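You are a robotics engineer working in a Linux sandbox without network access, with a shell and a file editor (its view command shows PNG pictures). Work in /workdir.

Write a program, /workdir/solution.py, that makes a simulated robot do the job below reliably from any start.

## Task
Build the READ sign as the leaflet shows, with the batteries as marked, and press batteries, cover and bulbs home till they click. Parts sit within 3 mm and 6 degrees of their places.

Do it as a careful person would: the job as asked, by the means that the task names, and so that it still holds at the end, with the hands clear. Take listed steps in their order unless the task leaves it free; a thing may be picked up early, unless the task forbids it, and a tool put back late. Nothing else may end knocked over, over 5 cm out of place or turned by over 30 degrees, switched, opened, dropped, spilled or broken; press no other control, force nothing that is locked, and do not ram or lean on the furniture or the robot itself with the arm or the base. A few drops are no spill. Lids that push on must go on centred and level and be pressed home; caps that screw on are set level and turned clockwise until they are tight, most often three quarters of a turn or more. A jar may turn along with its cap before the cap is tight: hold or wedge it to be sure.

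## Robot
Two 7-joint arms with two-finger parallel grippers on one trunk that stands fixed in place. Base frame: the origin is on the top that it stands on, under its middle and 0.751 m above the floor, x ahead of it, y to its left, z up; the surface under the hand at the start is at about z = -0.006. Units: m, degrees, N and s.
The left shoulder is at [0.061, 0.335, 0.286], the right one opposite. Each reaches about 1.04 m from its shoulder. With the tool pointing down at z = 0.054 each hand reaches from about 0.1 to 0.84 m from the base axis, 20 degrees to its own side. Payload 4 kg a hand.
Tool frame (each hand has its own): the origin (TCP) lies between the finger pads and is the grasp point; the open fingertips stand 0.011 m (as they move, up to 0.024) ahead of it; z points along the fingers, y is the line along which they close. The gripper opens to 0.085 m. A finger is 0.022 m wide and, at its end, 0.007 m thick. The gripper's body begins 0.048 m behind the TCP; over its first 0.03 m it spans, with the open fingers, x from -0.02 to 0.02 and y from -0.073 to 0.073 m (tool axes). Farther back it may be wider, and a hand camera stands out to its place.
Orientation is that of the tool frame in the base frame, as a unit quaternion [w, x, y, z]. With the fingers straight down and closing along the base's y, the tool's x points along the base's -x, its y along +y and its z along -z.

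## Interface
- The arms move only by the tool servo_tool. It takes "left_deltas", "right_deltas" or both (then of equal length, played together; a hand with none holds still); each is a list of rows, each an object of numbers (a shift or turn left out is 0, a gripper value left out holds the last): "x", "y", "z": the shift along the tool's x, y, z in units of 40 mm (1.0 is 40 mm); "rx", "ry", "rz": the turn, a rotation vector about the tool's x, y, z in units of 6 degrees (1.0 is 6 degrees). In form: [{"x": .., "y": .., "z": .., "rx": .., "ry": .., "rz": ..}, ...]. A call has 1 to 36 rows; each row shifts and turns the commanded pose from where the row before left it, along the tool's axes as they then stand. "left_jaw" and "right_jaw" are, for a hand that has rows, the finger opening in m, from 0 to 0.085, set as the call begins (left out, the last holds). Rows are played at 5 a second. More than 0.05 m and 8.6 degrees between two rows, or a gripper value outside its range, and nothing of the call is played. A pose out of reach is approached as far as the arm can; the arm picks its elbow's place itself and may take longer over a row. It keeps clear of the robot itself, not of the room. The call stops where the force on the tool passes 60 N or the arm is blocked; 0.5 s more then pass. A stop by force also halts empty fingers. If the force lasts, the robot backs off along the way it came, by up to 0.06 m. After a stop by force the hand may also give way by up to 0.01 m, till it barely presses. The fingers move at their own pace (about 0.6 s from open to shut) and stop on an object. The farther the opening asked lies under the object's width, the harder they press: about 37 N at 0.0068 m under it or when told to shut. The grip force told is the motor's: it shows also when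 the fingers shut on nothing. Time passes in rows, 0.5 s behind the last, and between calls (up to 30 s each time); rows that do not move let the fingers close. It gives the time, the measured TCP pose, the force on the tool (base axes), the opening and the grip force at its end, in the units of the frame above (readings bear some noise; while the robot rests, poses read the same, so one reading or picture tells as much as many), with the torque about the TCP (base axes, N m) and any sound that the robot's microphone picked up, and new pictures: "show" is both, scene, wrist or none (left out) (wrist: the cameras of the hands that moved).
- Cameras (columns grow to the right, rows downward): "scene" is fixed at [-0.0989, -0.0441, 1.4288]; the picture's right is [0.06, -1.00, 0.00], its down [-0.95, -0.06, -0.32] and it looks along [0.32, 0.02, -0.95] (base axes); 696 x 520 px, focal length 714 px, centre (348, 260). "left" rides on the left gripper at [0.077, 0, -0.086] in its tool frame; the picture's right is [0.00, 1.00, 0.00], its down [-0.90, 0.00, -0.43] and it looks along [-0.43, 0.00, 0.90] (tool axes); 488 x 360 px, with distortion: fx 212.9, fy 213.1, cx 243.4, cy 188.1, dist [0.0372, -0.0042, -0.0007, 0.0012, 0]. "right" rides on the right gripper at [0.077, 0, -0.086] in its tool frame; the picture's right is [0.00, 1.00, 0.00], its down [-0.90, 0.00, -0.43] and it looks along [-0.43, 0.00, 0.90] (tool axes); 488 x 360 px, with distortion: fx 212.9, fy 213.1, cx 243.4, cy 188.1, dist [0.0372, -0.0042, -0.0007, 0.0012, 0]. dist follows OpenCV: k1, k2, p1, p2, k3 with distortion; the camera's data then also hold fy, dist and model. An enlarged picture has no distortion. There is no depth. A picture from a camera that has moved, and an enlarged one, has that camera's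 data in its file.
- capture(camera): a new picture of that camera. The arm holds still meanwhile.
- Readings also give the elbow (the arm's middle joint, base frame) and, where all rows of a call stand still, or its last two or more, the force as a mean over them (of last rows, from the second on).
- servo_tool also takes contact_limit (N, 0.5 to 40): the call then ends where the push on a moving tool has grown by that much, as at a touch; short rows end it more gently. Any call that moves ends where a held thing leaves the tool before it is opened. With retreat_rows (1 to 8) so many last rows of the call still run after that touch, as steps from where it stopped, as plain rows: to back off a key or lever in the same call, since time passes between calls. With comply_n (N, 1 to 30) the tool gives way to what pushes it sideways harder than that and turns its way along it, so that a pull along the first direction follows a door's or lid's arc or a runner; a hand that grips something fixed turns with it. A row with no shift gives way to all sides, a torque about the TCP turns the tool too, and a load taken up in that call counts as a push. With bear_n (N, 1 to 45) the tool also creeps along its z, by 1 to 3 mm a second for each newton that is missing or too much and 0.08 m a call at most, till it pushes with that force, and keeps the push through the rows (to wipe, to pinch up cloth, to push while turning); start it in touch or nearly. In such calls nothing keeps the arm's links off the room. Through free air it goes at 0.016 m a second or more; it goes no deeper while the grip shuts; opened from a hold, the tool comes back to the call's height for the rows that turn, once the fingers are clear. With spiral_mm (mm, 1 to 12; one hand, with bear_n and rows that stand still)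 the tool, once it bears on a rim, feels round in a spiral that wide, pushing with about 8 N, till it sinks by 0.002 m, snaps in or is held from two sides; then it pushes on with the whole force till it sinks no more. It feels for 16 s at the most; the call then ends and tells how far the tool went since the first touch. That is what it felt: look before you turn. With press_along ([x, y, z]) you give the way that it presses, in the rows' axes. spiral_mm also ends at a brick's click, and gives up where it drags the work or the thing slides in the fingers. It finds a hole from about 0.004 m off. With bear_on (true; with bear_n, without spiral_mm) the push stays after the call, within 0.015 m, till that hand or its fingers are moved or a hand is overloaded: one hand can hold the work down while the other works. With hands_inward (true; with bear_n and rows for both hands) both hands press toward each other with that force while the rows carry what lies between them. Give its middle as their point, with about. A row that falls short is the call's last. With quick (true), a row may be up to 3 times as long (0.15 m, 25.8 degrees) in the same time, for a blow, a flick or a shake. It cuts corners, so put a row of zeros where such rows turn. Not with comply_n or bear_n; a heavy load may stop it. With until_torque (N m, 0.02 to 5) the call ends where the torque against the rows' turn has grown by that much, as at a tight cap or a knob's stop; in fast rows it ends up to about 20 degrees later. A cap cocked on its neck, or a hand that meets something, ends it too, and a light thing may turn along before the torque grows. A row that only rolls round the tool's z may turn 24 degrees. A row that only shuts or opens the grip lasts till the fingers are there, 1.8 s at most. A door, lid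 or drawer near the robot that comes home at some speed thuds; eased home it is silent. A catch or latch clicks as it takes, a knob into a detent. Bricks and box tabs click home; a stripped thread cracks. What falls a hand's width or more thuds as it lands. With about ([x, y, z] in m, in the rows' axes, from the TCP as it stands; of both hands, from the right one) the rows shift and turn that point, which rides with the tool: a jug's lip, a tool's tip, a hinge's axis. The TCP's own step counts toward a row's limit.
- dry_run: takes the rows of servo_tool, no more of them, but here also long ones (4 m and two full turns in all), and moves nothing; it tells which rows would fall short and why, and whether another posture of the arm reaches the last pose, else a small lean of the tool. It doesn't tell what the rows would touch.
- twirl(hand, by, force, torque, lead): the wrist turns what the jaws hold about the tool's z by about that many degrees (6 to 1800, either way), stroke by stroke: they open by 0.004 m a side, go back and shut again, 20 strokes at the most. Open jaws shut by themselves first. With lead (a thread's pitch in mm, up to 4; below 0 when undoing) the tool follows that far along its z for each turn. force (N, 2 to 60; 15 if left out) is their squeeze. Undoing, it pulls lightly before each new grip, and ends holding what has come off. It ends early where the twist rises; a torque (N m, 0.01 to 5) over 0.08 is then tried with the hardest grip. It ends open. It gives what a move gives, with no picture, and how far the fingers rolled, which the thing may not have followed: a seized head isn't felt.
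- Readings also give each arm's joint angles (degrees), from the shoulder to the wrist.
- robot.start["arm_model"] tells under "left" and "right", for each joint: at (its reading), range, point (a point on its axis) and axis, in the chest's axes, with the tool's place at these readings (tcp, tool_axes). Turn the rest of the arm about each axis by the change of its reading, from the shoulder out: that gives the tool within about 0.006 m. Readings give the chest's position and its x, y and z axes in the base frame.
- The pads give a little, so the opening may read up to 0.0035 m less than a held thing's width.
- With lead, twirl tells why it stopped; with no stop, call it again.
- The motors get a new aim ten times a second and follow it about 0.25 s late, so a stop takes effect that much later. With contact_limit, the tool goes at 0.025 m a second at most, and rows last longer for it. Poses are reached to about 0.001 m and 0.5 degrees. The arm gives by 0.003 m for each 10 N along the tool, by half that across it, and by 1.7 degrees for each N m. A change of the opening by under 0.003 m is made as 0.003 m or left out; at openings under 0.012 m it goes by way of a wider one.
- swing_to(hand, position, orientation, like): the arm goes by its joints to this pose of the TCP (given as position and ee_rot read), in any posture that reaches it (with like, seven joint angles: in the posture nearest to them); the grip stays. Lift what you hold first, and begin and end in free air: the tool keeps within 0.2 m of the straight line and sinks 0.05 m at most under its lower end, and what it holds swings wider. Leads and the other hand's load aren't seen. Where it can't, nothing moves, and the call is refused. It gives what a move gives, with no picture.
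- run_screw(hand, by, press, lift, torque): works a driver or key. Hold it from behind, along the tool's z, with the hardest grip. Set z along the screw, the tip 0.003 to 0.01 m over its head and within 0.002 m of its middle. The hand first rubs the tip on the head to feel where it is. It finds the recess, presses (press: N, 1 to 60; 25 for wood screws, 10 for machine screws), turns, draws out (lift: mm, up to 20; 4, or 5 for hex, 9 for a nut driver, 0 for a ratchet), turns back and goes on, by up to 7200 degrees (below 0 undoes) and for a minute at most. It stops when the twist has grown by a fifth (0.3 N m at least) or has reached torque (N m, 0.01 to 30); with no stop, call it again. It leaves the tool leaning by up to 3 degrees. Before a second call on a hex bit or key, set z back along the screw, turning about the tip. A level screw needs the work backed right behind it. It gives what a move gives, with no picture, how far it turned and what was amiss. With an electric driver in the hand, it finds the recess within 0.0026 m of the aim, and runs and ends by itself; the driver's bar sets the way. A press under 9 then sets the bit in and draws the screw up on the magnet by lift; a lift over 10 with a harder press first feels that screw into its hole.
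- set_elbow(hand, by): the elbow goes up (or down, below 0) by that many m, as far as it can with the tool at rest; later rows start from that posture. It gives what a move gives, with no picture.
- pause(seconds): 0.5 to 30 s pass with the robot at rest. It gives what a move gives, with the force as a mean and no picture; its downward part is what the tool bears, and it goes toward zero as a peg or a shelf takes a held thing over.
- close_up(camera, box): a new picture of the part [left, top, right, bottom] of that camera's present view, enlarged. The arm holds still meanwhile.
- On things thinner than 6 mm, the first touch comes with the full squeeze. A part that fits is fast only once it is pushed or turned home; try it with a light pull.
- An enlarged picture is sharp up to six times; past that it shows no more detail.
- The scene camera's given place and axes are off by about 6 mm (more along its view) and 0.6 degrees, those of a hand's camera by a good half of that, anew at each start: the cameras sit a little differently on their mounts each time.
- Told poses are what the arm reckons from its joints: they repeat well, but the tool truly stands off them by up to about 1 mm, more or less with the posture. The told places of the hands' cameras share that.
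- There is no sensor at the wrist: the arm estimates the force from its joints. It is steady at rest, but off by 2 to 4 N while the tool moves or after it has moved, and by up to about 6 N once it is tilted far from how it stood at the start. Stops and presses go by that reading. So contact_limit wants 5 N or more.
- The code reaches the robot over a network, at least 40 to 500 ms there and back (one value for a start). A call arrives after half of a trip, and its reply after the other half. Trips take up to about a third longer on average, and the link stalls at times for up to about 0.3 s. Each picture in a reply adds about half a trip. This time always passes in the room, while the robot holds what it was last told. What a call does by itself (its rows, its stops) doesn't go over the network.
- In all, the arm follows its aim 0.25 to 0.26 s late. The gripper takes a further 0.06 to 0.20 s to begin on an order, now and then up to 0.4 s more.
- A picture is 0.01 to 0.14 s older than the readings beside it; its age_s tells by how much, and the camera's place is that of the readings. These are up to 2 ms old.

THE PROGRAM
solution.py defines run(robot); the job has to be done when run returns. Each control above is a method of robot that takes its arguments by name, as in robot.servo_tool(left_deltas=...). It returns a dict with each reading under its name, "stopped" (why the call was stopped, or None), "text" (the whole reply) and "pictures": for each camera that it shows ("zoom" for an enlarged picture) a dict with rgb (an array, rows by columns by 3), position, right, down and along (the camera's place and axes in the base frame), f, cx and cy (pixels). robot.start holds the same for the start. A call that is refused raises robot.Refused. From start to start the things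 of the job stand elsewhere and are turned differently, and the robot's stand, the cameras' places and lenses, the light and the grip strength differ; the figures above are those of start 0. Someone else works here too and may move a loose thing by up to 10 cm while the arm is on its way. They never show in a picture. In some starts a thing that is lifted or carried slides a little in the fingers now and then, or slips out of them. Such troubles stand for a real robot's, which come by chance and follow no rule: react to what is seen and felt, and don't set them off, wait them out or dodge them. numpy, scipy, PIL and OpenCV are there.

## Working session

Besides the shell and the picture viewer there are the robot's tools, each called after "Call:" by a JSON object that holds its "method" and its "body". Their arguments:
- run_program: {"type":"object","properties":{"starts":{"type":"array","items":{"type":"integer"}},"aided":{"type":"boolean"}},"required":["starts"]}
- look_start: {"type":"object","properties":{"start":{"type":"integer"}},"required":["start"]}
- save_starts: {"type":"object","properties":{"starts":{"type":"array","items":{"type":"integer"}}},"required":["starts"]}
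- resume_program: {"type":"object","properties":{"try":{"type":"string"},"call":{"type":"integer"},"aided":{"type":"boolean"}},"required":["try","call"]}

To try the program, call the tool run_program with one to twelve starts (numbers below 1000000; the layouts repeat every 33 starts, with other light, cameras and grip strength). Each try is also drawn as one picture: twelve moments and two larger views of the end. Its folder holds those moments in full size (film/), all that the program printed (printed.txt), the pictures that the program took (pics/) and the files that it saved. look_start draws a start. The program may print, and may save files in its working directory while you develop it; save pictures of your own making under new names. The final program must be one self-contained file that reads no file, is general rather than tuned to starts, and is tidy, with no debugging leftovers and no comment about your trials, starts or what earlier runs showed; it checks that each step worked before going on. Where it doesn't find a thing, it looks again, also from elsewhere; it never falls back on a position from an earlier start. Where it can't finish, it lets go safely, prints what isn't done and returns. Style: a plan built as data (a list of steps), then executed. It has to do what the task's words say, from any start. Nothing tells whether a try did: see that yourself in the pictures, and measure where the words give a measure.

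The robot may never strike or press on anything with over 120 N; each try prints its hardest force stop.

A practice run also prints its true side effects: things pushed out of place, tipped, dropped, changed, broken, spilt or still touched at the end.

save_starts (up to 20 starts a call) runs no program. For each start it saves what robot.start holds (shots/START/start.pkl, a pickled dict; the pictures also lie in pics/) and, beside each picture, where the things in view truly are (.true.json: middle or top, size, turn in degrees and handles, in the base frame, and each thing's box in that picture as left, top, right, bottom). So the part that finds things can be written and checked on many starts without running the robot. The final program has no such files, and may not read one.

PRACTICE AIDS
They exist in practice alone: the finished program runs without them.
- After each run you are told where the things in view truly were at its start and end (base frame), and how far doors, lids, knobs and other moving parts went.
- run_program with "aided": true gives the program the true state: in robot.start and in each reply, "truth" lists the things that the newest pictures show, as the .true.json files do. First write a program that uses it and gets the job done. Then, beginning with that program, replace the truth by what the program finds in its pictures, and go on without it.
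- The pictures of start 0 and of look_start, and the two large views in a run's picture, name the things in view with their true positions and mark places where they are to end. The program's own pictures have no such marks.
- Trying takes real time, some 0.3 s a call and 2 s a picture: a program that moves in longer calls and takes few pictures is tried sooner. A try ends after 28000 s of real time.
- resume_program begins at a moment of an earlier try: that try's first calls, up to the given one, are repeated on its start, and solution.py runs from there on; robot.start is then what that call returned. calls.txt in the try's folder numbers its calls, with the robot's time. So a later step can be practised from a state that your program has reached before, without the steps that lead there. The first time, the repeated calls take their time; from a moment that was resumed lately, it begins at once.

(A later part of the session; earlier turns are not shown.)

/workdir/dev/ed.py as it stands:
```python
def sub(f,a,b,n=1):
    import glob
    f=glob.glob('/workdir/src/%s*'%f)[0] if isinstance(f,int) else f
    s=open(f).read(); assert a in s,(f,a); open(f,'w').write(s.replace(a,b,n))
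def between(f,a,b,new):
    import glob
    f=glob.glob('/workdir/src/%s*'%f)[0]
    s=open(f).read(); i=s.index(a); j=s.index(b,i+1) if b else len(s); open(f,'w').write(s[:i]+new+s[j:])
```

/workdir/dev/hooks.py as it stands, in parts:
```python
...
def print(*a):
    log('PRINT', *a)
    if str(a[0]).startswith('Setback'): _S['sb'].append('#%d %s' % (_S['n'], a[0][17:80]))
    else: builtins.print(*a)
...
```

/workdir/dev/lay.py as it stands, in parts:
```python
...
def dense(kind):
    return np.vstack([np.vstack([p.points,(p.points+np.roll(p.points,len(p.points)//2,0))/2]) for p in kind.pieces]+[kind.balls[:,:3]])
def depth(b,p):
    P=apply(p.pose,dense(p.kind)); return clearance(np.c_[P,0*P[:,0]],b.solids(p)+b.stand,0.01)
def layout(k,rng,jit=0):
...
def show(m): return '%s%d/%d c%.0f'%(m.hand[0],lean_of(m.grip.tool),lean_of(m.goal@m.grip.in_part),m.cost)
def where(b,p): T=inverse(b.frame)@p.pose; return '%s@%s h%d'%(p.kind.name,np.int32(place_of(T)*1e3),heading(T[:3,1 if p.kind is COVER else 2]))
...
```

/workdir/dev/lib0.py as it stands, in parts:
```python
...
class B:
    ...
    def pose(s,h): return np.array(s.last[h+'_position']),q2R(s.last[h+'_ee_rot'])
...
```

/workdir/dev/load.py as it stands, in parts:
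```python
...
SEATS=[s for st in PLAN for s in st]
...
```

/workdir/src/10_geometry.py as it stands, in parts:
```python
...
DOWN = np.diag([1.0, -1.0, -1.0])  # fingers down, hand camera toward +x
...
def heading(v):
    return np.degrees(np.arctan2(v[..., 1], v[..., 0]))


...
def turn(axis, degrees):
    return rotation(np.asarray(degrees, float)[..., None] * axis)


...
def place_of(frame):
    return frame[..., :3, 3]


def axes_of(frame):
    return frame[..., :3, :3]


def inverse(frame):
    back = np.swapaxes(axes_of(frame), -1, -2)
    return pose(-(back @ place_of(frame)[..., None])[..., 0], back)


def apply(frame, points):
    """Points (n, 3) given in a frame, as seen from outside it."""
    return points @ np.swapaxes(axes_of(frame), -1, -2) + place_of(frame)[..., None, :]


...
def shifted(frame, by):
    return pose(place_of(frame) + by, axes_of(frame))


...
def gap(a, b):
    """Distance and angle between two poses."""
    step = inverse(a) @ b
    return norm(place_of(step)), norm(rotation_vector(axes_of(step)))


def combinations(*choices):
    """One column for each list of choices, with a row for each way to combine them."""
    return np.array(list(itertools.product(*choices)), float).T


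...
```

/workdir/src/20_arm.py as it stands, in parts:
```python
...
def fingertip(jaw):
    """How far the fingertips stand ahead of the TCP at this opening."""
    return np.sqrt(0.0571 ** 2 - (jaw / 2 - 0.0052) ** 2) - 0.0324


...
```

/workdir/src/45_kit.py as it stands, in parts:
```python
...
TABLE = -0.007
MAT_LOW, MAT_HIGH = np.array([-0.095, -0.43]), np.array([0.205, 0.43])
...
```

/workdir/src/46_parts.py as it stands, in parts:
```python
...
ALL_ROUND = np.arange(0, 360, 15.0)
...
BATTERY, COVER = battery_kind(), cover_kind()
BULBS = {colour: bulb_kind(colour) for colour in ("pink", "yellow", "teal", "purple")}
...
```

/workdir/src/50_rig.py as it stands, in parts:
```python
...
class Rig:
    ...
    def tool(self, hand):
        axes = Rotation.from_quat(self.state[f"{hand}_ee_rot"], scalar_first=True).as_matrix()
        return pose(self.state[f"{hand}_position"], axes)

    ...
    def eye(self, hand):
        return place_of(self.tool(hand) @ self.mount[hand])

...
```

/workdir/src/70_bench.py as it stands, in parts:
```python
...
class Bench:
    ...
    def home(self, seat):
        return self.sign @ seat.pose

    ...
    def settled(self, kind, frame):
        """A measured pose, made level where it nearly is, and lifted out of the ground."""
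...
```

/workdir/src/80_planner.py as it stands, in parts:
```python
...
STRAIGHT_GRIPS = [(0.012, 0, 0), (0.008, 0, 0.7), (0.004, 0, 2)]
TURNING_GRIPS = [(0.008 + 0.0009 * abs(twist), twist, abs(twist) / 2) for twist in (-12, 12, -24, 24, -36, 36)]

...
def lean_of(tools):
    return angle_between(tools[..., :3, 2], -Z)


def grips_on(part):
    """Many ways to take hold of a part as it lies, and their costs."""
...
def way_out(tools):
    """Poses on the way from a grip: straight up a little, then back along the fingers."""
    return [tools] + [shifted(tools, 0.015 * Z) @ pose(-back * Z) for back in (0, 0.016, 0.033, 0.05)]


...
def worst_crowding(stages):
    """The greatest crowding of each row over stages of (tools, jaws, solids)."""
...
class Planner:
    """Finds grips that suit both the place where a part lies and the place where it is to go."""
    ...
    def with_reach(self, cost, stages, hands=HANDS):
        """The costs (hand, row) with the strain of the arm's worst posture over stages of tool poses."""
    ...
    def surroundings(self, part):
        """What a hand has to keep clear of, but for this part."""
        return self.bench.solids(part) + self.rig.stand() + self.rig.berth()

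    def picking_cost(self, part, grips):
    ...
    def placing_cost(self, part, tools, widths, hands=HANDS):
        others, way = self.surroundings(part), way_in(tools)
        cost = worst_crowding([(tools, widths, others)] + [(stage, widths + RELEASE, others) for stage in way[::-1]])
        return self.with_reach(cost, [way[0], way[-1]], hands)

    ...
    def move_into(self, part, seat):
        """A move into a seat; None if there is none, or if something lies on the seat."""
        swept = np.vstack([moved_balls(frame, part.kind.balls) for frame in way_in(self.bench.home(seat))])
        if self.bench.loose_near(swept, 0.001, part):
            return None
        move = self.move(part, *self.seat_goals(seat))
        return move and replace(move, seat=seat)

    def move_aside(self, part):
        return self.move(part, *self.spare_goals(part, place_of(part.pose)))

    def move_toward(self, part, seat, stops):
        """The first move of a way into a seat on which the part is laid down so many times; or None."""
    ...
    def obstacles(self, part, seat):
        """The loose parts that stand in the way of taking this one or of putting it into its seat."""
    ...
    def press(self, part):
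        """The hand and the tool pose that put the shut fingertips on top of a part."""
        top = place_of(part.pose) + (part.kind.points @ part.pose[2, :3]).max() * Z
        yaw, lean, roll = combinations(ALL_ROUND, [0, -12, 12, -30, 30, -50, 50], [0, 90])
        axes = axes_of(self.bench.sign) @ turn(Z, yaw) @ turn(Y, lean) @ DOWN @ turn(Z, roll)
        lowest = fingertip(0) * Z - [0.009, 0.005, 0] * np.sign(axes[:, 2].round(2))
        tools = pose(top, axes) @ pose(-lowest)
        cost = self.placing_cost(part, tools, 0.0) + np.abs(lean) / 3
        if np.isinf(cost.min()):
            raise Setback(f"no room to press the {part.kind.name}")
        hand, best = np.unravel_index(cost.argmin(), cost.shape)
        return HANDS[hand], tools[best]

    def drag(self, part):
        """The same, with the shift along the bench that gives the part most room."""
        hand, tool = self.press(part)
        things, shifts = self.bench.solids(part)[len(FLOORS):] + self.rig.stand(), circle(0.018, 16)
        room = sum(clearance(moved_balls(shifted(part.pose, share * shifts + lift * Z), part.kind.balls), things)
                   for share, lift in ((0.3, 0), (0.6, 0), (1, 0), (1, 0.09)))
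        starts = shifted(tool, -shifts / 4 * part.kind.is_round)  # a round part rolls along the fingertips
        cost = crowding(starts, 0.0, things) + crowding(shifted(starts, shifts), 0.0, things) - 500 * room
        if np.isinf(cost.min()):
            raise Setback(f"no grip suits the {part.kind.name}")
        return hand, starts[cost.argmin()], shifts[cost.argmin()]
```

View /tmp/a.png

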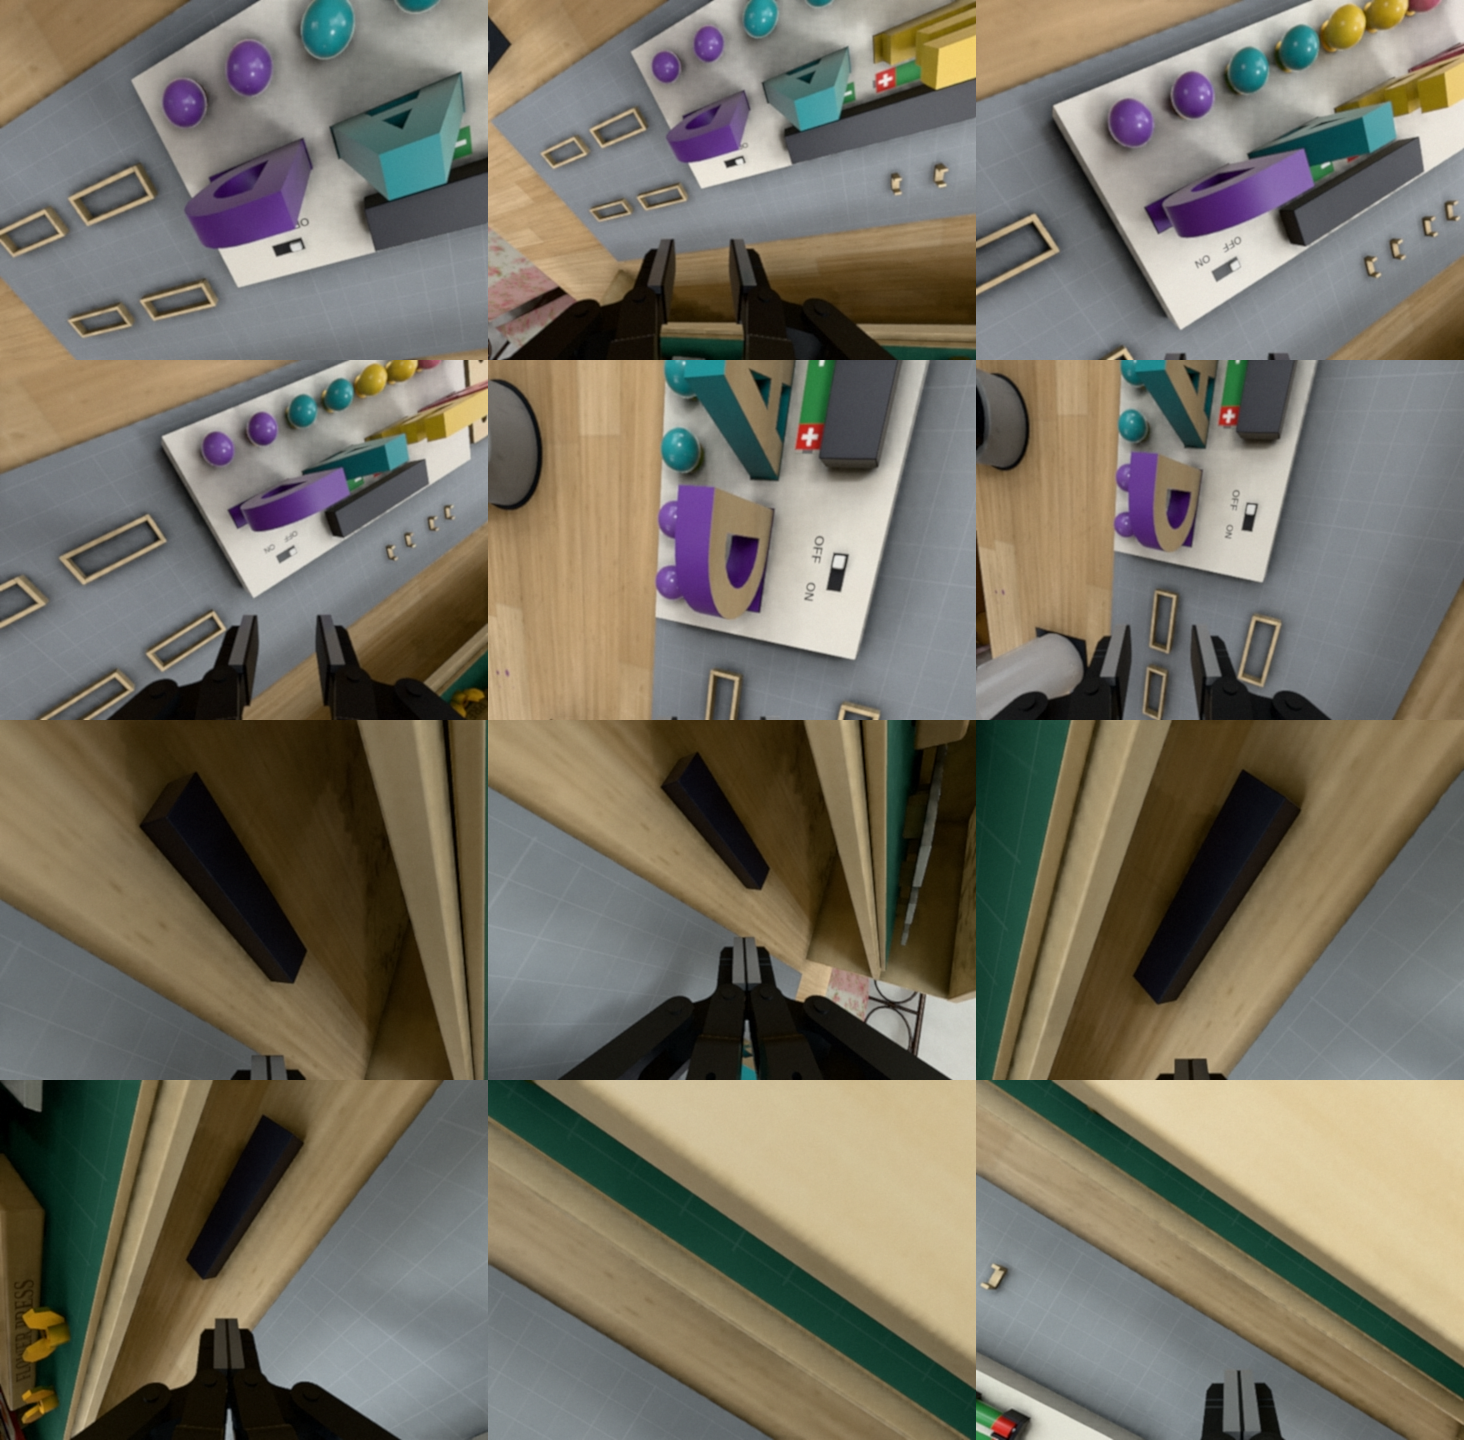

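```bash
cd /workdir && cat > dev/moved.py <<'E'
__name__='x'
exec(open('dev/lay.py').read())
def where2(b,p): T=inverse(b.frame)@p.pose; return '%s@%s h%d'%(p.kind.name,np.int32(place_of(T)*1e3),heading(T[:3,1 if p.kind is COVER else 2]))
def scene(k,name,xs=None):
    rng=np.random.default_rng(k); rig,b=layout(k,rng); pl=Planner(rig,b)
    if name=='bulb': name=max((p for p in b.parts if 'bulb' in p.kind.name),key=lambda p:(inverse(b.frame)@p.pose)[0,3]).kind.name
    for s in SEATS:
        ps=[p for p in b.parts if p.kind is s.kind and not p.seat]
        p=max(ps,key=lambda p:(inverse(b.frame)@p.pose)[0,3],default=None)
        if s.kind.name==name: break
        if p: p.seat,p.pose=s,b.home(s)
    if p is None: return None
    T0=inverse(b.frame)@p.pose
    for i in range(300):
        d=turn(Z,rng.uniform(-60,60))@X*rng.uniform(.04,.1)
        T=pose(place_of(T0)+d,turn(Z,rng.uniform(-25,25))@(axes_of(T0) if 'bulb' not in name else turn(Z,rng.uniform(0,360))@turn(Y,75)))
        if xs: T[0,3]=rng.uniform(*xs)
        P=apply(T,dense(p.kind))
        ground=np.where(np.all((P[:,:2]>MAT_LOW)&(P[:,:2]<MAT_HIGH),1),0,TABLE)
        T=shifted(T,-(P[:,2]-ground).min()*Z)
        p.pose=b.settled(p.kind,b.frame@T)
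        if depth(b,p)>-.0008: return rig,b,pl,p,s
def play(rig,b,pl,p,seat,n=10):
    txt=where2(b,p)
    for i in range(n):
        m=pl.move_into(p,seat) or pl.move_toward(p,seat,1) or pl.move_toward(p,seat,2) or next(filter(None,map(pl.move_aside,pl.obstacles(p,seat)+[p])),None); q,direct=m and m.part,m and m.seat
        if m is None:
            try: h,T,s=pl.drag(p)
            except Setback as e: txt+=' NONE '+str(e); break
            txt+=' DRAG%d,%d'%(lean_of(T),heading(s@axes_of(b.frame))); p.tried_grips.append(T); p.pose=shifted(p.pose,s/(1+p.kind.is_round)); continue
        txt+=' %s%s'%('' if direct else 'stage:' if q is p else 'OTHER '+where(b,q),show(m))
        if direct: break
        q.tried_grips.append(m.grip.tool); q.pose=b.settled(q.kind,m.goal)
    else: txt+=' LOOP'
    return txt
if len(sys.argv)>2:
  for name in sys.argv[1].split(','):
   for k in eval(sys.argv[2]):
    sc=scene(k,name if len(name)>1 else 'letter '+name,eval(sys.argv[3]) if len(sys.argv)>3 else None); t0=time.time()
    if sc: txt=play(*sc); print(k,'%.0fs'%(time.time()-t0),txt,flush=True)
E
export OMP_NUM_THREADS=1
python3 - <<'E'
__name__='x'
exec(open('dev/lay.py').read())
for k in range(33):
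    rig,b=layout(k,np.random.default_rng(k))
    f=lambda n:[int(1e3*(inverse(b.frame)@p.pose)[0,3]) for p in b.parts if n in p.kind.name]
    print(k,[where(b,p) for p in b.parts if p.kind is COVER],f('batt'),max(f('bulb')),end=' ; ')
E
(timeout 550 python3 dev/moved.py cover "range(0,33)" > /tmp/m1.txt 2>&1 &) ; timeout 540 python3 dev/moved.py battery,bulb "range(0,33,2)" > /tmp/m2.txt 2>&1; sleep 5; cat /tmp/m1.txt /tmp/m2.txt
```

```text
0 ['cover@[ 160 -110   10] h37'] [176, 42] 184 ; 1 ['cover@[ 105 -113   10] h-91'] [114, 183] 155 ; 2 ['cover@[177 -21   9] h-104'] [128, 191] 94 ; 3 ['cover@[ 147 -201    9] h108'] [158, 95] 163 ; 4 ['cover@[ 180 -103    9] h-44'] [187, 156] 172 ; 5 ['cover@[162 -55   9] h-79'] [210, 184] 141 ; 6 ['cover@[ 199 -171   10] h87'] [176, 161] 146 ; 7 ['cover@[181 -84  10] h28'] [191, 175] 139 ; 8 ['cover@[139 -85  10] h-89'] [216, 176] 148 ; 9 ['cover@[ 187 -170   10] h-89'] [101, 190] 170 ; 10 ['cover@[ 167 -169   10] h51'] [90, 104] 156 ; 11 ['cover@[185 -31  10] h62'] [110, 168] 133 ; 12 ['cover@[209  16   9] h76'] [138, 184] 178 ; 13 ['cover@[164 -42   9] h-153'] [142, 164] 179 ; 14 ['cover@[ 157 -153   10] h-173'] [213, 110] 163 ; 15 ['cover@[206 -65   9] h106'] [116, 193] 158 ; 16 ['cover@[ 132 -130   10] h82'] [186, 196] 174 ; 17 ['cover@[ 193 -106   10] h-81'] [111, 110] 169 ; 18 ['cover@[137 -84  10] h-89'] [194, 137] 142 ; 19 ['cover@[193 -48  10] h57'] [95, 125] 154 ; 20 ['cover@[ 179 -137   10] h-126'] [189, 86] 163 ; 21 ['cover@[158 -90  10] h24'] [192, 138] 161 ; 22 ['cover@[ 172 -128    9] h-178'] [179, 166] 145 ; 23 ['cover@[ 186 -163   10] h-101'] [140, 195] 125 ; 24 ['cover@[103 -74  10] h86'] [182, 197] 171 ; 25 ['cover@[203  47  10] h95'] [114, 192] 148 ; 26 ['cover@[184 -57   9] h-51'] [175, 192] 142 ; 27 ['cover@[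 160 -133   10] h-65'] [211, 87] 185 ; 28 ['cover@[ 155 -112   10] h159'] [135, 104] 164 ; 29 ['cover@[ 170 -111    9] h-69'] [191, 175] 142 ; 30 ['cover@[214 -73   8] h90'] [193, 126] 152 ; 31 ['cover@[ 148 -133   10] h-91'] [134, 91] 172 ; 32 ['cover@[195  90  10] h-97'] [103, 101] 157 ; 0 0s cover@[ 223 -116   10] h23 r9/9 c5
1 0s cover@[156 -51  10] h-108 r0/0 c3
2 1s cover@[247  -2   2] h-109 r59/59 c25
3 1s cover@[ 198 -195   10] h108 r50/50 c14
4 1s cover@[244 -59   9] h-57 r59/59 c15
5 0s cover@[189 -91   9] h-59 r9/9 c5
6 1s cover@[ 249 -122    3] h66 r59/59 c25
7 1s cover@[274 -91   3] h41 l50/50 c27
8 0s cover@[ 180 -112    9] h-105 r19/19 c8
9 1s cover@[ 248 -152    3] h-79 r59/59 c31
10 0s cover@[ 226 -221   10] h48 r29/29 c9
11 1s cover@[242 -56  10] h42 r29/29 c11
12 1s cover@[244  -9   9] h52 l50/50 c14
13 0s cover@[214 -10   9] h-163 l9/9 c5
14 0s cover@[208 -94  10] h176 r0/0 c4
15 1s cover@[252 -15   2] h101 l59/60 c32
16 1s cover@[179 -94  10] h84 r30/29 c15
17 1s cover@[242 -63   3] h-74 r59/59 c28
18 1s cover@[181 -56  10] h-99 r30/29 c14
19 1s cover@[238 -72   9] h57 l39/39 c19
20 0s cover@[231 -82  10] h-137 r19/19 c8
21 0s cover@[209 -52  10] h5 r0/0 c4
22 0s cover@[ 239 -125    9] h164 r19/19 c7
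23 19s cover@[ 241 -188    3] h-101 DRAG50,25 NONE no room to press the cover
24 0s cover@[153  -7  10] h69 r0/0 c3
25 9s cover@[289  88   2] h92 NONE no room to press the cover
26 1s cover@[276 -30   2] h-42 r59/59 c19
27 0s cover@[ 209 -133   10] h-56 r19/19 c8
28 0s cover@[ 236 -146   10] h145 r19/19 c7
29 1s cover@[ 238 -101    3] h-74 r40/40 c30
30 9s cover@[275 -64   2] h96 NONE no room to press the cover
31 1s cover@[ 212 -145    9] h-89 r59/59 c27
32 9s cover@[270  44   2] h-104 NONE no room to press the cover
0 1s battery@[ 240 -195    0] h-23 r39/39 c16
2 41s battery@[ 262 -169    0] h-74 OTHER letter A@[  83 -245   46] h-179r0/0 c2 OTHER letter A@[ 145 -239   47] h0r0/0 c4 OTHER letter A@[ 145 -159   47] h-90r19/19 c5 stage:l59/0 c27 r0/0 c7
4 5s battery@[251  45   0] h92 stage:l39/4 c24 l0/0 c7
6 3s battery@[226 167   6] h-27 r39/39 c15
8 5s battery@[256 177   0] h-97 stage:r59/0 c27 r0/0 c7
10 1s battery@[163  -6   6] h83 r0/0 c7
12 1s battery@[ 219 -177    6] h-155 l39/40 c15
14 5s battery@[264 269   0] h165 stage:r59/59 c34 r0/0 c6
16 1s battery@[243  -1   0] h-3 r39/39 c14
18 5s battery@[ 239 -118    0] h-108 stage:l50/4 c25 l0/0 c6
20 5s battery@[242  92   0] h-104 stage:l39/9 c22 l0/0 c6
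22 5s battery@[246 147   0] h-47 stage:l59/0 c25 r0/0 c6
24 5s battery@[247  99   0] h-131 stage:r59/0 c26 r0/0 c6
26 13s battery@[ 284 -128    0] h-128 NONE no room to press the battery
28 3s battery@[217 164   6] h19 r39/40 c13
30 5s battery@[254 203   0] h-1 stage:l39/39 c25 l0/0 c6
32 7s battery@[ 177 -167    6] h-97 stage:r9/4 c17 r0/0 c6
0 8s pink bulb@[247 266   5] h-103 stage:l60/53 c25 l19/54 c7
2 1s purple bulb@[165 400  12] h-168 l19/54 c8
4 0s pink bulb@[235 300   5] h168 r50/24 c7
6 7s teal bulb@[196 407  12] h42 stage:l20/20 c16 l9/65 c11
8 1s yellow bulb@[189 323  12] h106 l59/15 c8
10 1s teal bulb@[214 229   6] h-124 l50/25 c11
12 5s purple bulb@[213 256  12] h20 stage:l29/29 c15 l19/54 c9
14 1s pink bulb@[214 385   5] h167 r50/24 c14
16 5s teal bulb@[222 314  10] h-51 stage:l27/8 c15 l50/24 c7
18 1s purple bulb@[186 327  12] h-164 r39/34 c9
20 6s pink bulb@[215 367  12] h44 stage:l30/30 c20 l20/56 c11
22 4s yellow bulb@[212 287  12] h-23 stage:l30/24 c13 l50/24 c7
24 9s pink bulb@[221 383   5] h103 stage:l29/2 c27 r29/45 c8
26 1s purple bulb@[234 328   5] h-124 l59/15 c8
28 16s pink bulb@[246 219   5] h47 stage:r40/33 c19 r29/45 c7
30 1s pink bulb@[213 382   7] h164 l51/24 c9
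32 0s pink bulb@[231 224   5] h133 l50/24 c8
```

```bash
cd /workdir && grep -n "def clearance" -A16 src/10_geometry.py; grep -n "drag" dev/x*.py | head; cat dev/x9.py
export OMP_NUM_THREADS=1
cp -r src /tmp/src_042
python3 - <<'E'
import sys; sys.argv=['x']
exec(open('dev/moved.py').read())
rig,b,pl,p,s=scene(30,'cover')
for kind,z in ((COVER,.003),(BATTERY,0)):
  p.kind=kind
  for x in np.arange(.24,.33,.01):
    p.pose=b.frame@pose([x,-.07,z],np.eye(3) if kind is COVER else turn(X,90))
    top = place_of(p.pose) + (p.kind.points @ p.pose[2, :3]).max() * Z
    yaw, lean, roll = combinations(ALL_ROUND, [s*a for a in (30,40,50,55,60,65,70,75) for s in (1,-1)], [0, 90])
    axes = axes_of(b.sign) @ turn(Z, yaw) @ turn(Y, lean) @ DOWN @ turn(Z, roll)
    lowest = fingertip(0) * Z - [0.009, 0.005, 0] * np.sign(axes[:, 2].round(2))
    tools = pose(top, axes) @ pose(-lowest)
    c=pl.placing_cost(p,tools,0.0).min(0); ok=np.isfinite(c)
    print(kind.name,'%.2f'%x,{(int(l),int(r)):round(c[ok&(lean==l)&(roll==r)].min(),1).item() for l,r in sorted(set(zip(lean[ok],roll[ok])))})
E
```

```text
181:def clearances(balls, solids, cap=0.06):
182-    """How far each ball is from the nearest solid, up to cap."""
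183-    flat = balls.reshape(-1, 4)
184-    room = np.full(len(flat), cap)
185-    columns = np.ascontiguousarray(flat.T)
186-    low = (columns[:3] - columns[3]).min(1, initial=np.inf)
187-    high = (columns[:3] + columns[3]).max(1, initial=-np.inf)
188-    for solid in solids:
189-        reach = np.abs(axes_of(solid.frame)) @ solid.half + solid.radius + cap
190-        if np.any((place_of(solid.frame) - reach > high) | (place_of(solid.frame) + reach < low)):
191-            continue
192-        near = np.ones(len(flat), bool)
193-        for column, middle, span in zip(columns, place_of(solid.frame), reach):
194-            near &= np.abs(column - middle) < span + columns[3]
195-        close = flat[near]
196-        room[near] = np.minimum(room[near], solid.distance(close[:, :3]) - close[:, 3])
197-    return room.reshape(balls.shape[:-1])
--
200:def clearance(balls, solids, cap=0.06):
201-    return clearances(balls, solids, cap).min(-1)
202-
203-
dev/x6.py:11:            see(p); T=p.pose; h,tool,s=b.planner.drag(p); b.drag(p); see(p)

def _build(self):
    rng = np.random.default_rng(int(abs(self.bench.sign[0, 3]) * 1e6)); seats = {s.kind.name[-1]: s for st in PLAN for s in st}; wanted = []
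    self.open_steps = lambda: [[s] for s in wanted if s not in [p.seat for p in self.bench.parts]]
    for letter in 'AA' + 'RED'[rng.integers(3)]:
        seat = seats[letter]; wanted[:] = [seat]
        for k in range(3):
            try:
                self.empty_hands(); self.lookout.search(seat.kind)
                part = next(p for p in self.bench.parts if p.kind is seat.kind); part.seat = None; part.tried_grips = []
                self.lookout.inspect(part)
                if abs(part.pose[2, 2]) > .8: break
                goals, cost = self.planner.spare_goals(part, at(self.bench.frame, [rng.choice([-.15, .15]), rng.uniform(-.3, 0), 0]))
                flat = np.abs(goals[:, 2, 2]) > .9
                move = self.planner.move(part, goals[flat], cost[flat] + rng.uniform(0, 15, flat.sum())) or self.planner.move(part, goals, cost + rng.uniform(0, 3, len(cost)))
                self.pick(move); self.lay_down(move, [move.goal])
            except Setback as e:
                print('Setback with the set-up:', e); self.stand_back()
        if part.pose is not None:
            up = np.round(part.pose[2, :3]); part.tried_grips = []; n = _S['n']; part.lose(place_of(part.pose))
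            builtins.print(letter, up, self.follow_plan(), _S['n'] - n, 'calls')
    self.finish()
Builder.build = _build
cover 0.24 {(-70, 0): 2.3, (-65, 0): 1.1, (-60, 0): 1.0, (-60, 90): 2.0, (-55, 0): 0.9, (-55, 90): 1.1, (-50, 0): 1.3, (-50, 90): 2.2, (50, 0): 1.1, (50, 90): 2.2, (55, 0): 1.5, (55, 90): 1.1, (60, 90): 2.0}
cover 0.25 {(-70, 0): 2.3, (-65, 0): 1.4, (-60, 0): 1.3, (-55, 0): 1.8, (50, 0): 2.2, (55, 0): 1.5}
cover 0.26 {(-70, 0): 2.3, (-65, 0): 1.7, (-60, 0): 2.2, (-55, 0): 3.3, (55, 0): 2.6}
cover 0.27 {(-70, 0): 2.4, (-65, 0): 2.3}
cover 0.28 {(-70, 0): 2.5}
cover 0.29 {(-70, 0): 2.7}
cover 0.30 {}
cover 0.31 {}
cover 0.32 {}
cover 0.33 {}
battery 0.24 {(-65, 0): 1.3, (-60, 0): 0.9, (-55, 0): 0.9, (-55, 90): 1.6, (-50, 0): 1.0, (-50, 90): 2.1, (40, 0): 1.3, (50, 0): 1.0, (50, 90): 2.1, (55, 90): 1.6}
battery 0.25 {(-65, 0): 1.3, (-60, 0): 1.1, (-55, 0): 1.0, (50, 0): 1.0}
battery 0.26 {(-65, 0): 1.6, (-60, 0): 1.4, (-55, 0): 2.3}
battery 0.27 {(-65, 0): 1.6, (-60, 0): 2.4}
battery 0.28 {(-65, 0): 2.1}
battery 0.29 {}
battery 0.30 {}
battery 0.31 {}
battery 0.32 {}
battery 0.33 {}
```

```bash
cd /workdir && cat dev/x6.py; export OMP_NUM_THREADS=1
python3 - <<'E'
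import sys; sys.argv=['x']
exec(open('dev/moved.py').read())
rig,b,pl,p,s=scene(30,'cover')
for kind,z in ((COVER,.003),(BATTERY,0),(BULBS['pink'],.005)):
  p.kind=kind
  for x in np.arange(.26,.35,.01):
    p.pose=b.frame@pose([x,-.07,z],np.eye(3) if kind is COVER else turn(X,90))
    top = place_of(p.pose) + (p.kind.points @ p.pose[2, :3]).max() * Z
    yaw, lean, roll = combinations(ALL_ROUND, [s*a for a in (50,58,62,64,66,68,70,72) for s in (1,-1)], [0, 90])
    axes = axes_of(b.sign) @ turn(Z, yaw) @ turn(Y, lean) @ DOWN @ turn(Z, roll)
    lowest = fingertip(0) * Z - [0.009, 0.005, 0] * np.sign(axes[:, 2].round(2))
    tools = pose(top, axes) @ pose(-lowest); way=way_out(tools)
    c=pl.with_reach(worst_crowding([(stage, 0.0, pl.surroundings(p)) for stage in way]), [way[0], way[-1]]).min(0); ok=np.isfinite(c)
    print(kind.name,'%.2f'%x,{(int(l),int(r)):round(c[ok&(lean==l)&(roll==r)].min(),1).item() for l,r in sorted(set(zip(lean[ok],roll[ok])))})
E
grep -l "drag" runs/*/printed.txt runs/*/log.txt 2>/dev/null | head -20
```

```text
def _run(robot):
    b=Builder(Rig(robot))
    def see(p):
        for i in range(3):
            with suppress(Setback):
                b.lookout.search(p.kind); return b.lookout.inspect(p)
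    b.lookout.search(BATTERY)
    for p in [p for p in b.bench.placed() if p.kind.is_round][1:]:
        try:
            see(p); T=p.pose; h,tool,s=b.planner.drag(p); b.drag(p); see(p)
            print(p.kind.name,np.int32(place_of(inverse(b.bench.frame)@T)*1e3),'lean %d'%lean_of(tool),'axis-shift %d'%angle_between(T[:3,2]*[1,1,0],s),s[:2]*1e3,(place_of(p.pose)-place_of(T))*1e3,'turn %d'%angle_between(T[:3,2],p.pose[:3,2]))
        except Setback as e: print(p.kind.name,e); b.stand_back()
cover 0.26 {(-70, 0): 2.3, (-68, 0): 1.4, (-66, 0): 1.1, (-64, 0): 1.1, (-62, 0): 1.0, (-58, 0): 1.2, (50, 0): 0.7}
cover 0.27 {(-70, 0): 2.3, (-68, 0): 1.4, (-66, 0): 1.2, (-64, 0): 1.4, (-62, 0): 1.5, (50, 0): 1.6}
cover 0.28 {(-70, 0): 2.4, (-68, 0): 1.6, (-66, 0): 1.6, (-64, 0): 2.1}
cover 0.29 {(-70, 0): 2.5, (-68, 0): 2.2}
cover 0.30 {}
cover 0.31 {}
cover 0.32 {}
cover 0.33 {}
cover 0.34 {}
battery 0.26 {(-68, 0): 2.6, (-66, 0): 1.6, (-64, 0): 1.1, (-62, 0): 1.1, (-58, 0): 1.2, (50, 0): 0.9}
battery 0.27 {(-68, 0): 2.7, (-66, 0): 1.6, (-64, 0): 1.5, (-62, 0): 1.5, (50, 0): 1.6}
battery 0.28 {(-68, 0): 2.8, (-66, 0): 1.9, (-64, 0): 2.1}
battery 0.29 {(-68, 0): 3.0}
battery 0.30 {}
battery 0.31 {}
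battery 0.32 {}
battery 0.33 {}
battery 0.34 {}
pink bulb 0.26 {(-72, 0): 2.6, (-70, 0): 1.5, (-68, 0): 1.1, (-66, 0): 1.1, (-64, 0): 1.0, (-62, 0): 1.0, (-62, 90): 1.6, (-58, 0): 1.2, (50, 0): 0.7, (62, 90): 1.6}
pink bulb 0.27 {(-72, 0): 2.4, (-70, 0): 1.6, (-68, 0): 1.2, (-66, 0): 1.2, (-64, 0): 1.4, (-62, 0): 1.4, (50, 0): 1.6}
pink bulb 0.28 {(-72, 0): 2.6, (-70, 0): 1.8, (-68, 0): 1.5, (-66, 0): 1.6, (-64, 0): 2.1}
pink bulb 0.29 {(-72, 0): 2.8, (-70, 0): 1.9, (-68, 0): 2.2}
pink bulb 0.30 {(-72, 0): 3.2}
pink bulb 0.31 {}
pink bulb 0.32 {}
pink bulb 0.33 {}
pink bulb 0.34 {}
runs/017_start58/log.txt
runs/017_start63/log.txt
runs/018_start34/log.txt
runs/018_start37/log.txt
runs/018_start47/log.txt
runs/024_start40/log.txt
runs/024_start49/log.txt
runs/025_start40/log.txt
runs/025_start49/log.txt
runs/031_start96/log.txt
```

```bash
cd /workdir && export OMP_NUM_THREADS=1
python3 - <<'E'
exec(open('dev/ed.py').read())
sub(80,"[0, -12, 12, -30, 30, -50, 50], [0, 90])","[0, -12, 12, -30, 30, -50, 50, -64, -68], [0, 90])")
sub(80,"(1, 0), (1, 0.09)))","(1, 0), (1, 0.09), (1, 0.16)))")
sub('dev/moved.py',"p.pose=shifted(p.pose,s/(1+p.kind.is_round)); continue","""p.pose=slide(b,p,s/(1+p.kind.is_round)); continue""")
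sub('dev/moved.py',"def play(","""def slide(b,p,s):
    T=p.pose
    for f in np.linspace(1,0,10):
        p.pose=shifted(T,f*s)
        if depth(b,p)>-.001: break
    return p.pose
def play(""")
E
(timeout 560 python3 dev/moved.py cover "[23,25,30,32,1,6,9,15,17,29,31,3,16,8]" "(.25,.29)" > /tmp/m1.txt 2>&1 &) ; timeout 200 python3 dev/moved.py cover "[23,25,30,32]" > /tmp/m2.txt 2>&1;  timeout 350 python3 dev/moved.py battery,bulb "range(0,33,5)" "(.26,.29)" >> /tmp/m2.txt 2>&1; sleep 5; cat /tmp/m1.txt /tmp/m2.txt
```

```text
23 108s cover@[ 277 -188    3] h-101 DRAG68,-176 DRAG64,-176 DRAG50,115 DRAG50,-176 DRAG50,-176 DRAG50,-176 DRAG50,-176 DRAG50,-176 DRAG50,-176 DRAG50,-176 LOOP
25 17s cover@[256  88   2] h92 DRAG63,-177 OTHER pink bulb@[148 232  12] h-114l0/0 c2 l59/59 c38
30 10s cover@[267 -64   2] h96 DRAG64,-176 r59/59 c34
32 4s cover@[265  44   2] h-104 stage:l59/59 c43 r0/0 c3
1 42s cover@[267 -51   3] h-108 OTHER letter A@[  84 -245   47] h179r0/0 c2 OTHER letter A@[ 145 -239   47] h0r0/0 c3 OTHER letter A@[ 145 -119   47] h-30r0/0 c2 OTHER letter A@[145 -99  47] h-30r9/9 c4 stage:l59/59 c41 r0/0 c3
6 1s cover@[ 257 -122    3] h66 r59/59 c23
9 9s cover@[ 277 -152    3] h-79 DRAG68,-178 r59/59 c37
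15 18s cover@[287 -15   2] h101 DRAG68,155 DRAG64,178 l59/60 c33
17 10s cover@[270 -63   3] h-74 DRAG64,177 r59/59 c28
29 19s cover@[ 286 -101    3] h-74 DRAG68,130 DRAG68,175 l59/59 c29
31 18s cover@[ 272 -145    2] h-89 DRAG68,-178 DRAG64,-178 r59/59 c36
3 1s cover@[ 255 -195    3] h108 r59/59 c29
16 48s cover@[284 -94   3] h84 DRAG68,178 DRAG63,178 DRAG50,-114 DRAG50,-114 DRAG50,178 l50/50 c35
8 16s cover@[ 263 -112    2] h-105 OTHER letter A@[  84 -244   47] h-179r0/0 c2 OTHER letter A@[ 145 -239   47] h0r0/0 c3 l59/59 c37
23 111s cover@[ 241 -188    3] h-101 DRAG50,115 DRAG50,-176 DRAG50,-176 DRAG50,-176 DRAG50,-176 DRAG50,-176 DRAG50,-176 DRAG50,-176 DRAG50,-176 DRAG50,-176 LOOP
25 28s cover@[289  88   2] h92 DRAG68,-177 DRAG64,-177 DRAG64,-177 l59/59 c38
30 10s cover@[275 -64   2] h96 DRAG68,-176 r59/59 c36
32 11s cover@[270  44   2] h-104 DRAG64,-173 l59/59 c32
0 13s battery@[ 282 -195    0] h-23 NONE no room to press the battery
5 142s battery@[281 110   0] h19 DRAG64,88 DRAG64,-91 DRAG64,88 DRAG64,-91 DRAG64,88 DRAG64,-91 DRAG64,88 DRAG64,-91 DRAG64,88 DRAG64,-91 LOOP
10 31s battery@[279  -6   0] h83 DRAG64,-112 DRAG64,-179 stage:r59/0 c29 r0/0 c6
15 143s battery@[288 159   0] h-129 DRAG68,-91 DRAG68,88 DRAG68,-91 DRAG68,88 DRAG68,-91 DRAG68,88 DRAG68,-91 DRAG68,88 DRAG68,-91 DRAG68,88 LOOP
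```

```bash
cd /workdir && export OMP_NUM_THREADS=1
cat > /tmp/g.py <<'E'
import sys; ks=eval(sys.argv[1]); sys.argv=['x']
exec(open('dev/moved.py').read())
for k in ks:
  rig,b,pl,p,s=scene(k,'cover'); y=(inverse(b.frame)@p.pose)[1,3]
  print(k,'frame',place_of(b.frame),heading(b.frame[:3,0]),'y',y)
  for h in (-20,-11,0,11,20):
    out=[]
    for dx in (0,.012,.024):
        x=.2205+.0645*abs(np.sin(np.radians(h)))+dx
        p.pose=b.frame@pose([x,y,.003],turn(Z,h))
        grips,cost=grips_on(p); tot=cost+pl.picking_cost(p,grips); n=np.isfinite(tot).sum()
        i=tot.min(0).argmin()
        m=n and (pl.move_into(p,s) or pl.move_aside(p))
        out.append('x%d n%d lean%d tw%d %s'%(x*1e3,n,lean_of(grips.tool[i]),gap(grips.tool[i],p.pose@grips.in_part[i])[1],m and show(m)+('' if m.seat else ' aside')))
    print('  h',h,out,flush=True)
E
(timeout 560 python3 /tmp/g.py "[23,30,9]" > /tmp/m1.txt 2>&1 &); timeout 560 python3 /tmp/g.py "[16,25,6]" > /tmp/m2.txt 2>&1; sleep 10; cat /tmp/m1.txt /tmp/m2.txt
```

```text
23 frame [ 0.27 -0.01  0.  ] -3.3640409906437907 y -0.18863159065568785
  h -20 ['x242 n0 lean80 tw0 0', 'x254 n0 lean80 tw0 0', 'x266 n0 lean80 tw0 0']
  h -11 ['x232 n0 lean80 tw0 0', 'x244 n4 lean59 tw24 r59/59 c31 aside', 'x256 n0 lean80 tw0 0']
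  h 0 ['x220 n0 lean80 tw0 0', 'x232 n2 lean59 tw36 l59/59 c39', 'x244 n3 lean59 tw36 l59/59 c38']
  h 11 ['x232 n13 lean50 tw36 r50/50 c32', 'x244 n12 lean59 tw24 l59/59 c30', 'x256 n6 lean59 tw36 r59/59 c36 aside']
  h 20 ['x242 n24 lean59 tw23 r39/39 c29', 'x254 n30 lean59 tw23 r50/50 c34', 'x266 n16 lean59 tw23 l59/59 c36']
30 frame [ 0.3   0.01 -0.  ] -3.220302407615279 y -0.06461709684738856
  h -20 ['x242 n7 lean39 tw36 l39/40 c29', 'x254 n4 lean50 tw36 l50/50 c33', 'x266 n0 lean80 tw0 0']
  h -11 ['x232 n6 lean50 tw36 l50/50 c32', 'x244 n5 lean59 tw23 r59/59 c29', 'x256 n0 lean80 tw0 0']
  h 0 ['x220 n0 lean80 tw0 0', 'x232 n2 lean59 tw36 r59/59 c38', 'x244 n3 lean59 tw36 r59/59 c36']
  h 11 ['x232 n12 lean50 tw36 r50/50 c32', 'x244 n12 lean59 tw24 r59/59 c28', 'x256 n8 lean59 tw36 r59/59 c34']
  h 20 ['x242 n20 lean39 tw35 r39/39 c29', 'x254 n16 lean59 tw23 r59/59 c28', 'x266 n8 lean59 tw23 r59/59 c29']
9 frame [ 0.32 -0.   -0.  ] -1.6754747696536798 y -0.15218408549649748
  h -20 ['x242 n0 lean80 tw0 0', 'x254 n0 lean80 tw0 0', 'x266 n0 lean80 tw0 0']
  h -11 ['x232 n4 lean50 tw36 r50/50 c33', 'x244 n5 lean59 tw24 r59/59 c32', 'x256 n0 lean80 tw0 0']
  h 0 ['x220 n0 lean80 tw0 0', 'x232 n2 lean59 tw36 r59/59 c40', 'x244 n3 lean59 tw36 r59/59 c39']
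  h 11 ['x232 n13 lean50 tw36 r50/50 c32', 'x244 n12 lean59 tw24 r59/59 c30', 'x256 n6 lean59 tw36 r59/59 c37']
  h 20 ['x242 n23 lean59 tw24 r39/39 c29', 'x254 n24 lean59 tw24 r59/59 c30', 'x266 n10 lean59 tw24 r59/59 c32']
16 frame [ 0.23 -0.05  0.  ] 1.6754747528393095 y -0.09476002306357256
  h -20 ['x242 n2 lean50 tw36 l50/50 c36 aside', 'x254 n0 lean80 tw0 0', 'x266 n0 lean80 tw0 0']
  h -11 ['x232 n2 lean50 tw36 l50/50 c34', 'x244 n4 lean59 tw24 r59/59 c28', 'x256 n0 lean80 tw0 0']
  h 0 ['x220 n0 lean80 tw0 0', 'x232 n1 lean59 tw36 r59/59 c37', 'x244 n2 lean59 tw36 r59/59 c36']
  h 11 ['x232 n12 lean50 tw36 r50/50 c31', 'x244 n6 lean59 tw24 r59/59 c27', 'x256 n4 lean59 tw36 r59/59 c35']
  h 20 ['x242 n22 lean59 tw24 r59/59 c28', 'x254 n12 lean59 tw24 r59/59 c28', 'x266 n12 lean59 tw24 r59/59 c29']
25 frame [ 0.26 -0.03  0.  ] -2.791043707175081 y 0.08833961439047008
  h -20 ['x242 n23 lean59 tw23 l59/59 c28', 'x254 n24 lean59 tw23 l59/59 c28', 'x266 n10 lean59 tw23 l59/59 c29']
  h -11 ['x232 n13 lean50 tw36 l50/50 c32', 'x244 n12 lean59 tw24 l59/59 c28', 'x256 n6 lean59 tw36 l59/59 c34']
  h 0 ['x220 n0 lean80 tw0 0', 'x232 n1 lean59 tw35 l59/59 c38', 'x244 n2 lean59 tw35 l59/59 c37']
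  h 11 ['x232 n6 lean50 tw36 r50/50 c32', 'x244 n5 lean59 tw23 l59/59 c28', 'x256 n0 lean80 tw0 0']
  h 20 ['x242 n18 lean59 tw23 r39/39 c29', 'x254 n14 lean59 tw23 r59/59 c30', 'x266 n6 lean59 tw35 r59/59 c38 aside']
6 frame [ 0.27  0.04 -0.  ] 0.5586331818729495 y -0.12281963417136225
  h -20 ['x242 n0 lean80 tw0 0', 'x254 n0 lean80 tw0 0', 'x266 n0 lean80 tw0 0']
  h -11 ['x232 n2 lean50 tw36 l50/50 c32', 'x244 n5 lean59 tw24 r59/59 c29', 'x256 n0 lean80 tw0 0']
  h 0 ['x220 n0 lean80 tw0 0', 'x232 n2 lean59 tw36 r59/59 c37', 'x244 n3 lean59 tw36 r59/59 c36']
  h 11 ['x232 n13 lean50 tw36 r50/50 c32', 'x244 n12 lean59 tw24 r59/59 c28', 'x256 n6 lean59 tw36 r59/59 c34']
  h 20 ['x242 n23 lean59 tw24 r40/40 c29', 'x254 n24 lean59 tw24 r59/59 c28', 'x266 n10 lean59 tw24 r59/59 c28']
```

```bash
cd /workdir && export OMP_NUM_THREADS=1
python3 - <<'E'
exec(open('dev/ed.py').read())
sub(80,"for twist in (-12, 12, -24, 24, -36, 36)]","for twist in range(-48, 49, 12) if twist]")
E
(timeout 560 python3 /tmp/g.py "[23,30]" > /tmp/m1.txt 2>&1 &); timeout 560 python3 /tmp/g.py "[16,25]" > /tmp/m2.txt 2>&1; sleep 10; cat /tmp/m1.txt /tmp/m2.txt; grep -n -A14 "^ *drag <" runs/031_start96/log.txt | cut -c1-170 | head -40; ls runs | grep -v "^0[0-2]" | cut -d_ -f1 | uniq -c | tr '\n' ' '; grep -l "axis-shift" runs/*/printed.txt | xargs cat | head -20
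```

```text
23 frame [ 0.27 -0.01  0.  ] -3.3640409906437907 y -0.18863159065568785
  h -20 ['x242 n0 lean80 tw0 0', 'x254 n0 lean80 tw0 0', 'x266 n0 lean80 tw0 0']
  h -11 ['x232 n4 lean59 tw48 l59/59 c45', 'x244 n4 lean59 tw24 r59/59 c31 aside', 'x256 n0 lean80 tw0 0']
  h 0 ['x220 n0 lean80 tw0 0', 'x232 n17 lean59 tw36 r50/50 c39', 'x244 n7 lean59 tw36 l59/59 c38']
  h 11 ['x232 n61 lean50 tw36 r50/50 c32', 'x244 n40 lean59 tw24 l59/59 c30', 'x256 n18 lean59 tw36 l59/59 c41']
  h 20 ['x242 n62 lean59 tw23 r39/39 c29', 'x254 n56 lean59 tw23 r50/50 c34', 'x266 n22 lean59 tw23 l59/59 c36']
30 frame [ 0.3   0.01 -0.  ] -3.220302407615279 y -0.06461709684738856
  h -20 ['x242 n37 lean39 tw36 l39/40 c29', 'x254 n19 lean50 tw36 l50/50 c33', 'x266 n0 lean80 tw0 0']
  h -11 ['x232 n36 lean50 tw36 l50/50 c32', 'x244 n10 lean59 tw23 r59/59 c29', 'x256 n0 lean80 tw0 0']
  h 0 ['x220 n0 lean80 tw0 0', 'x232 n18 lean59 tw36 r59/59 c38', 'x244 n7 lean59 tw36 r59/59 c36']
  h 11 ['x232 n54 lean50 tw36 r50/50 c32', 'x244 n32 lean59 tw24 r59/59 c28', 'x256 n8 lean59 tw36 r59/59 c34']
  h 20 ['x242 n60 lean39 tw35 r39/39 c29', 'x254 n36 lean59 tw23 r59/59 c28', 'x266 n8 lean59 tw23 r59/59 c29']
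16 frame [ 0.23 -0.05  0.  ] 1.6754747528393095 y -0.09476002306357256
  h -20 ['x242 n9 lean50 tw36 l29/29 c35', 'x254 n0 lean80 tw0 0', 'x266 n0 lean80 tw0 0']
  h -11 ['x232 n11 lean50 tw36 l50/50 c34', 'x244 n4 lean59 tw24 r59/59 c28', 'x256 n0 lean80 tw0 0']
  h 0 ['x220 n0 lean80 tw0 0', 'x232 n14 lean59 tw36 r50/50 c37', 'x244 n2 lean59 tw36 r59/59 c36']
  h 11 ['x232 n61 lean50 tw36 r50/50 c31', 'x244 n32 lean59 tw24 r59/59 c27', 'x256 n12 lean59 tw36 r59/59 c35']
  h 20 ['x242 n60 lean59 tw24 r59/59 c28', 'x254 n38 lean59 tw24 r59/59 c28', 'x266 n18 lean59 tw24 r59/59 c29']
25 frame [ 0.26 -0.03  0.  ] -2.791043707175081 y 0.08833961439047008
  h -20 ['x242 n69 lean59 tw23 l59/59 c28', 'x254 n56 lean59 tw23 l59/59 c28', 'x266 n22 lean59 tw23 l59/59 c29']
  h -11 ['x232 n56 lean50 tw36 l50/50 c32', 'x244 n36 lean59 tw24 l59/59 c28', 'x256 n12 lean59 tw36 l59/59 c34']
  h 0 ['x220 n0 lean80 tw0 0', 'x232 n22 lean59 tw35 l59/59 c38', 'x244 n6 lean59 tw35 l59/59 c37']
  h 11 ['x232 n49 lean50 tw36 r50/50 c32', 'x244 n24 lean59 tw23 l59/59 c28', 'x256 n6 lean59 tw48 r59/59 c43 aside']
  h 20 ['x242 n55 lean59 tw23 r39/39 c29', 'x254 n35 lean59 tw23 r59/59 c30', 'x266 n12 lean59 tw35 r59/59 c38 aside']
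      1 030      12 031       1 032       1 033       1 034       1 035       1 036      12 037       1 038       1 039      12 040       6 041      12 042 pink bulb lean 0 axis-shift 146 [16.6 -6.9] [ 2.9 -5.6 -0. ] turn 7
pink bulb the pink bulb or something near it has moved
yellow bulb the yellow bulb or something near it has moved
yellow bulb the yellow bulb or something near it has moved
teal bulb the teal bulb or something near it has moved
teal bulb the teal bulb or something near it has moved
purple bulb the purple bulb or something near it has moved
purple bulb the purple bulb or something near it has moved
battery the battery or something near it has moved
battery the battery or something near it has moved
real 512 s, cpu 86 s, 0 setbacks
me)@T)*1e3),'lean %d'%lean_of(tool),'axis-shift %d'%angle_between(T[:3,2]*[1,1,0],s),s[:2]*1e3,(place_of(p.pose)-place_of(T))*1e3,'turn %d'%angle_between(T[:3,2],p.pose[:3,2]))
                                                                                                                                                           ~~~~~~~~^^^^^^^^
  File "solution.py", line 73, in place_of
    return frame[..., :3, 3]
           ~~~~~^^^^^^^^^^^^
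TypeError: 'NoneType' object is not subscriptable

real 285 s, cpu 71 s, 0 setbacks
pink bulb [-84 265  12] lean 0 axis-shift 39 [-6.9 16.6] [-51.5   1.2  -7.2] turn 18
```

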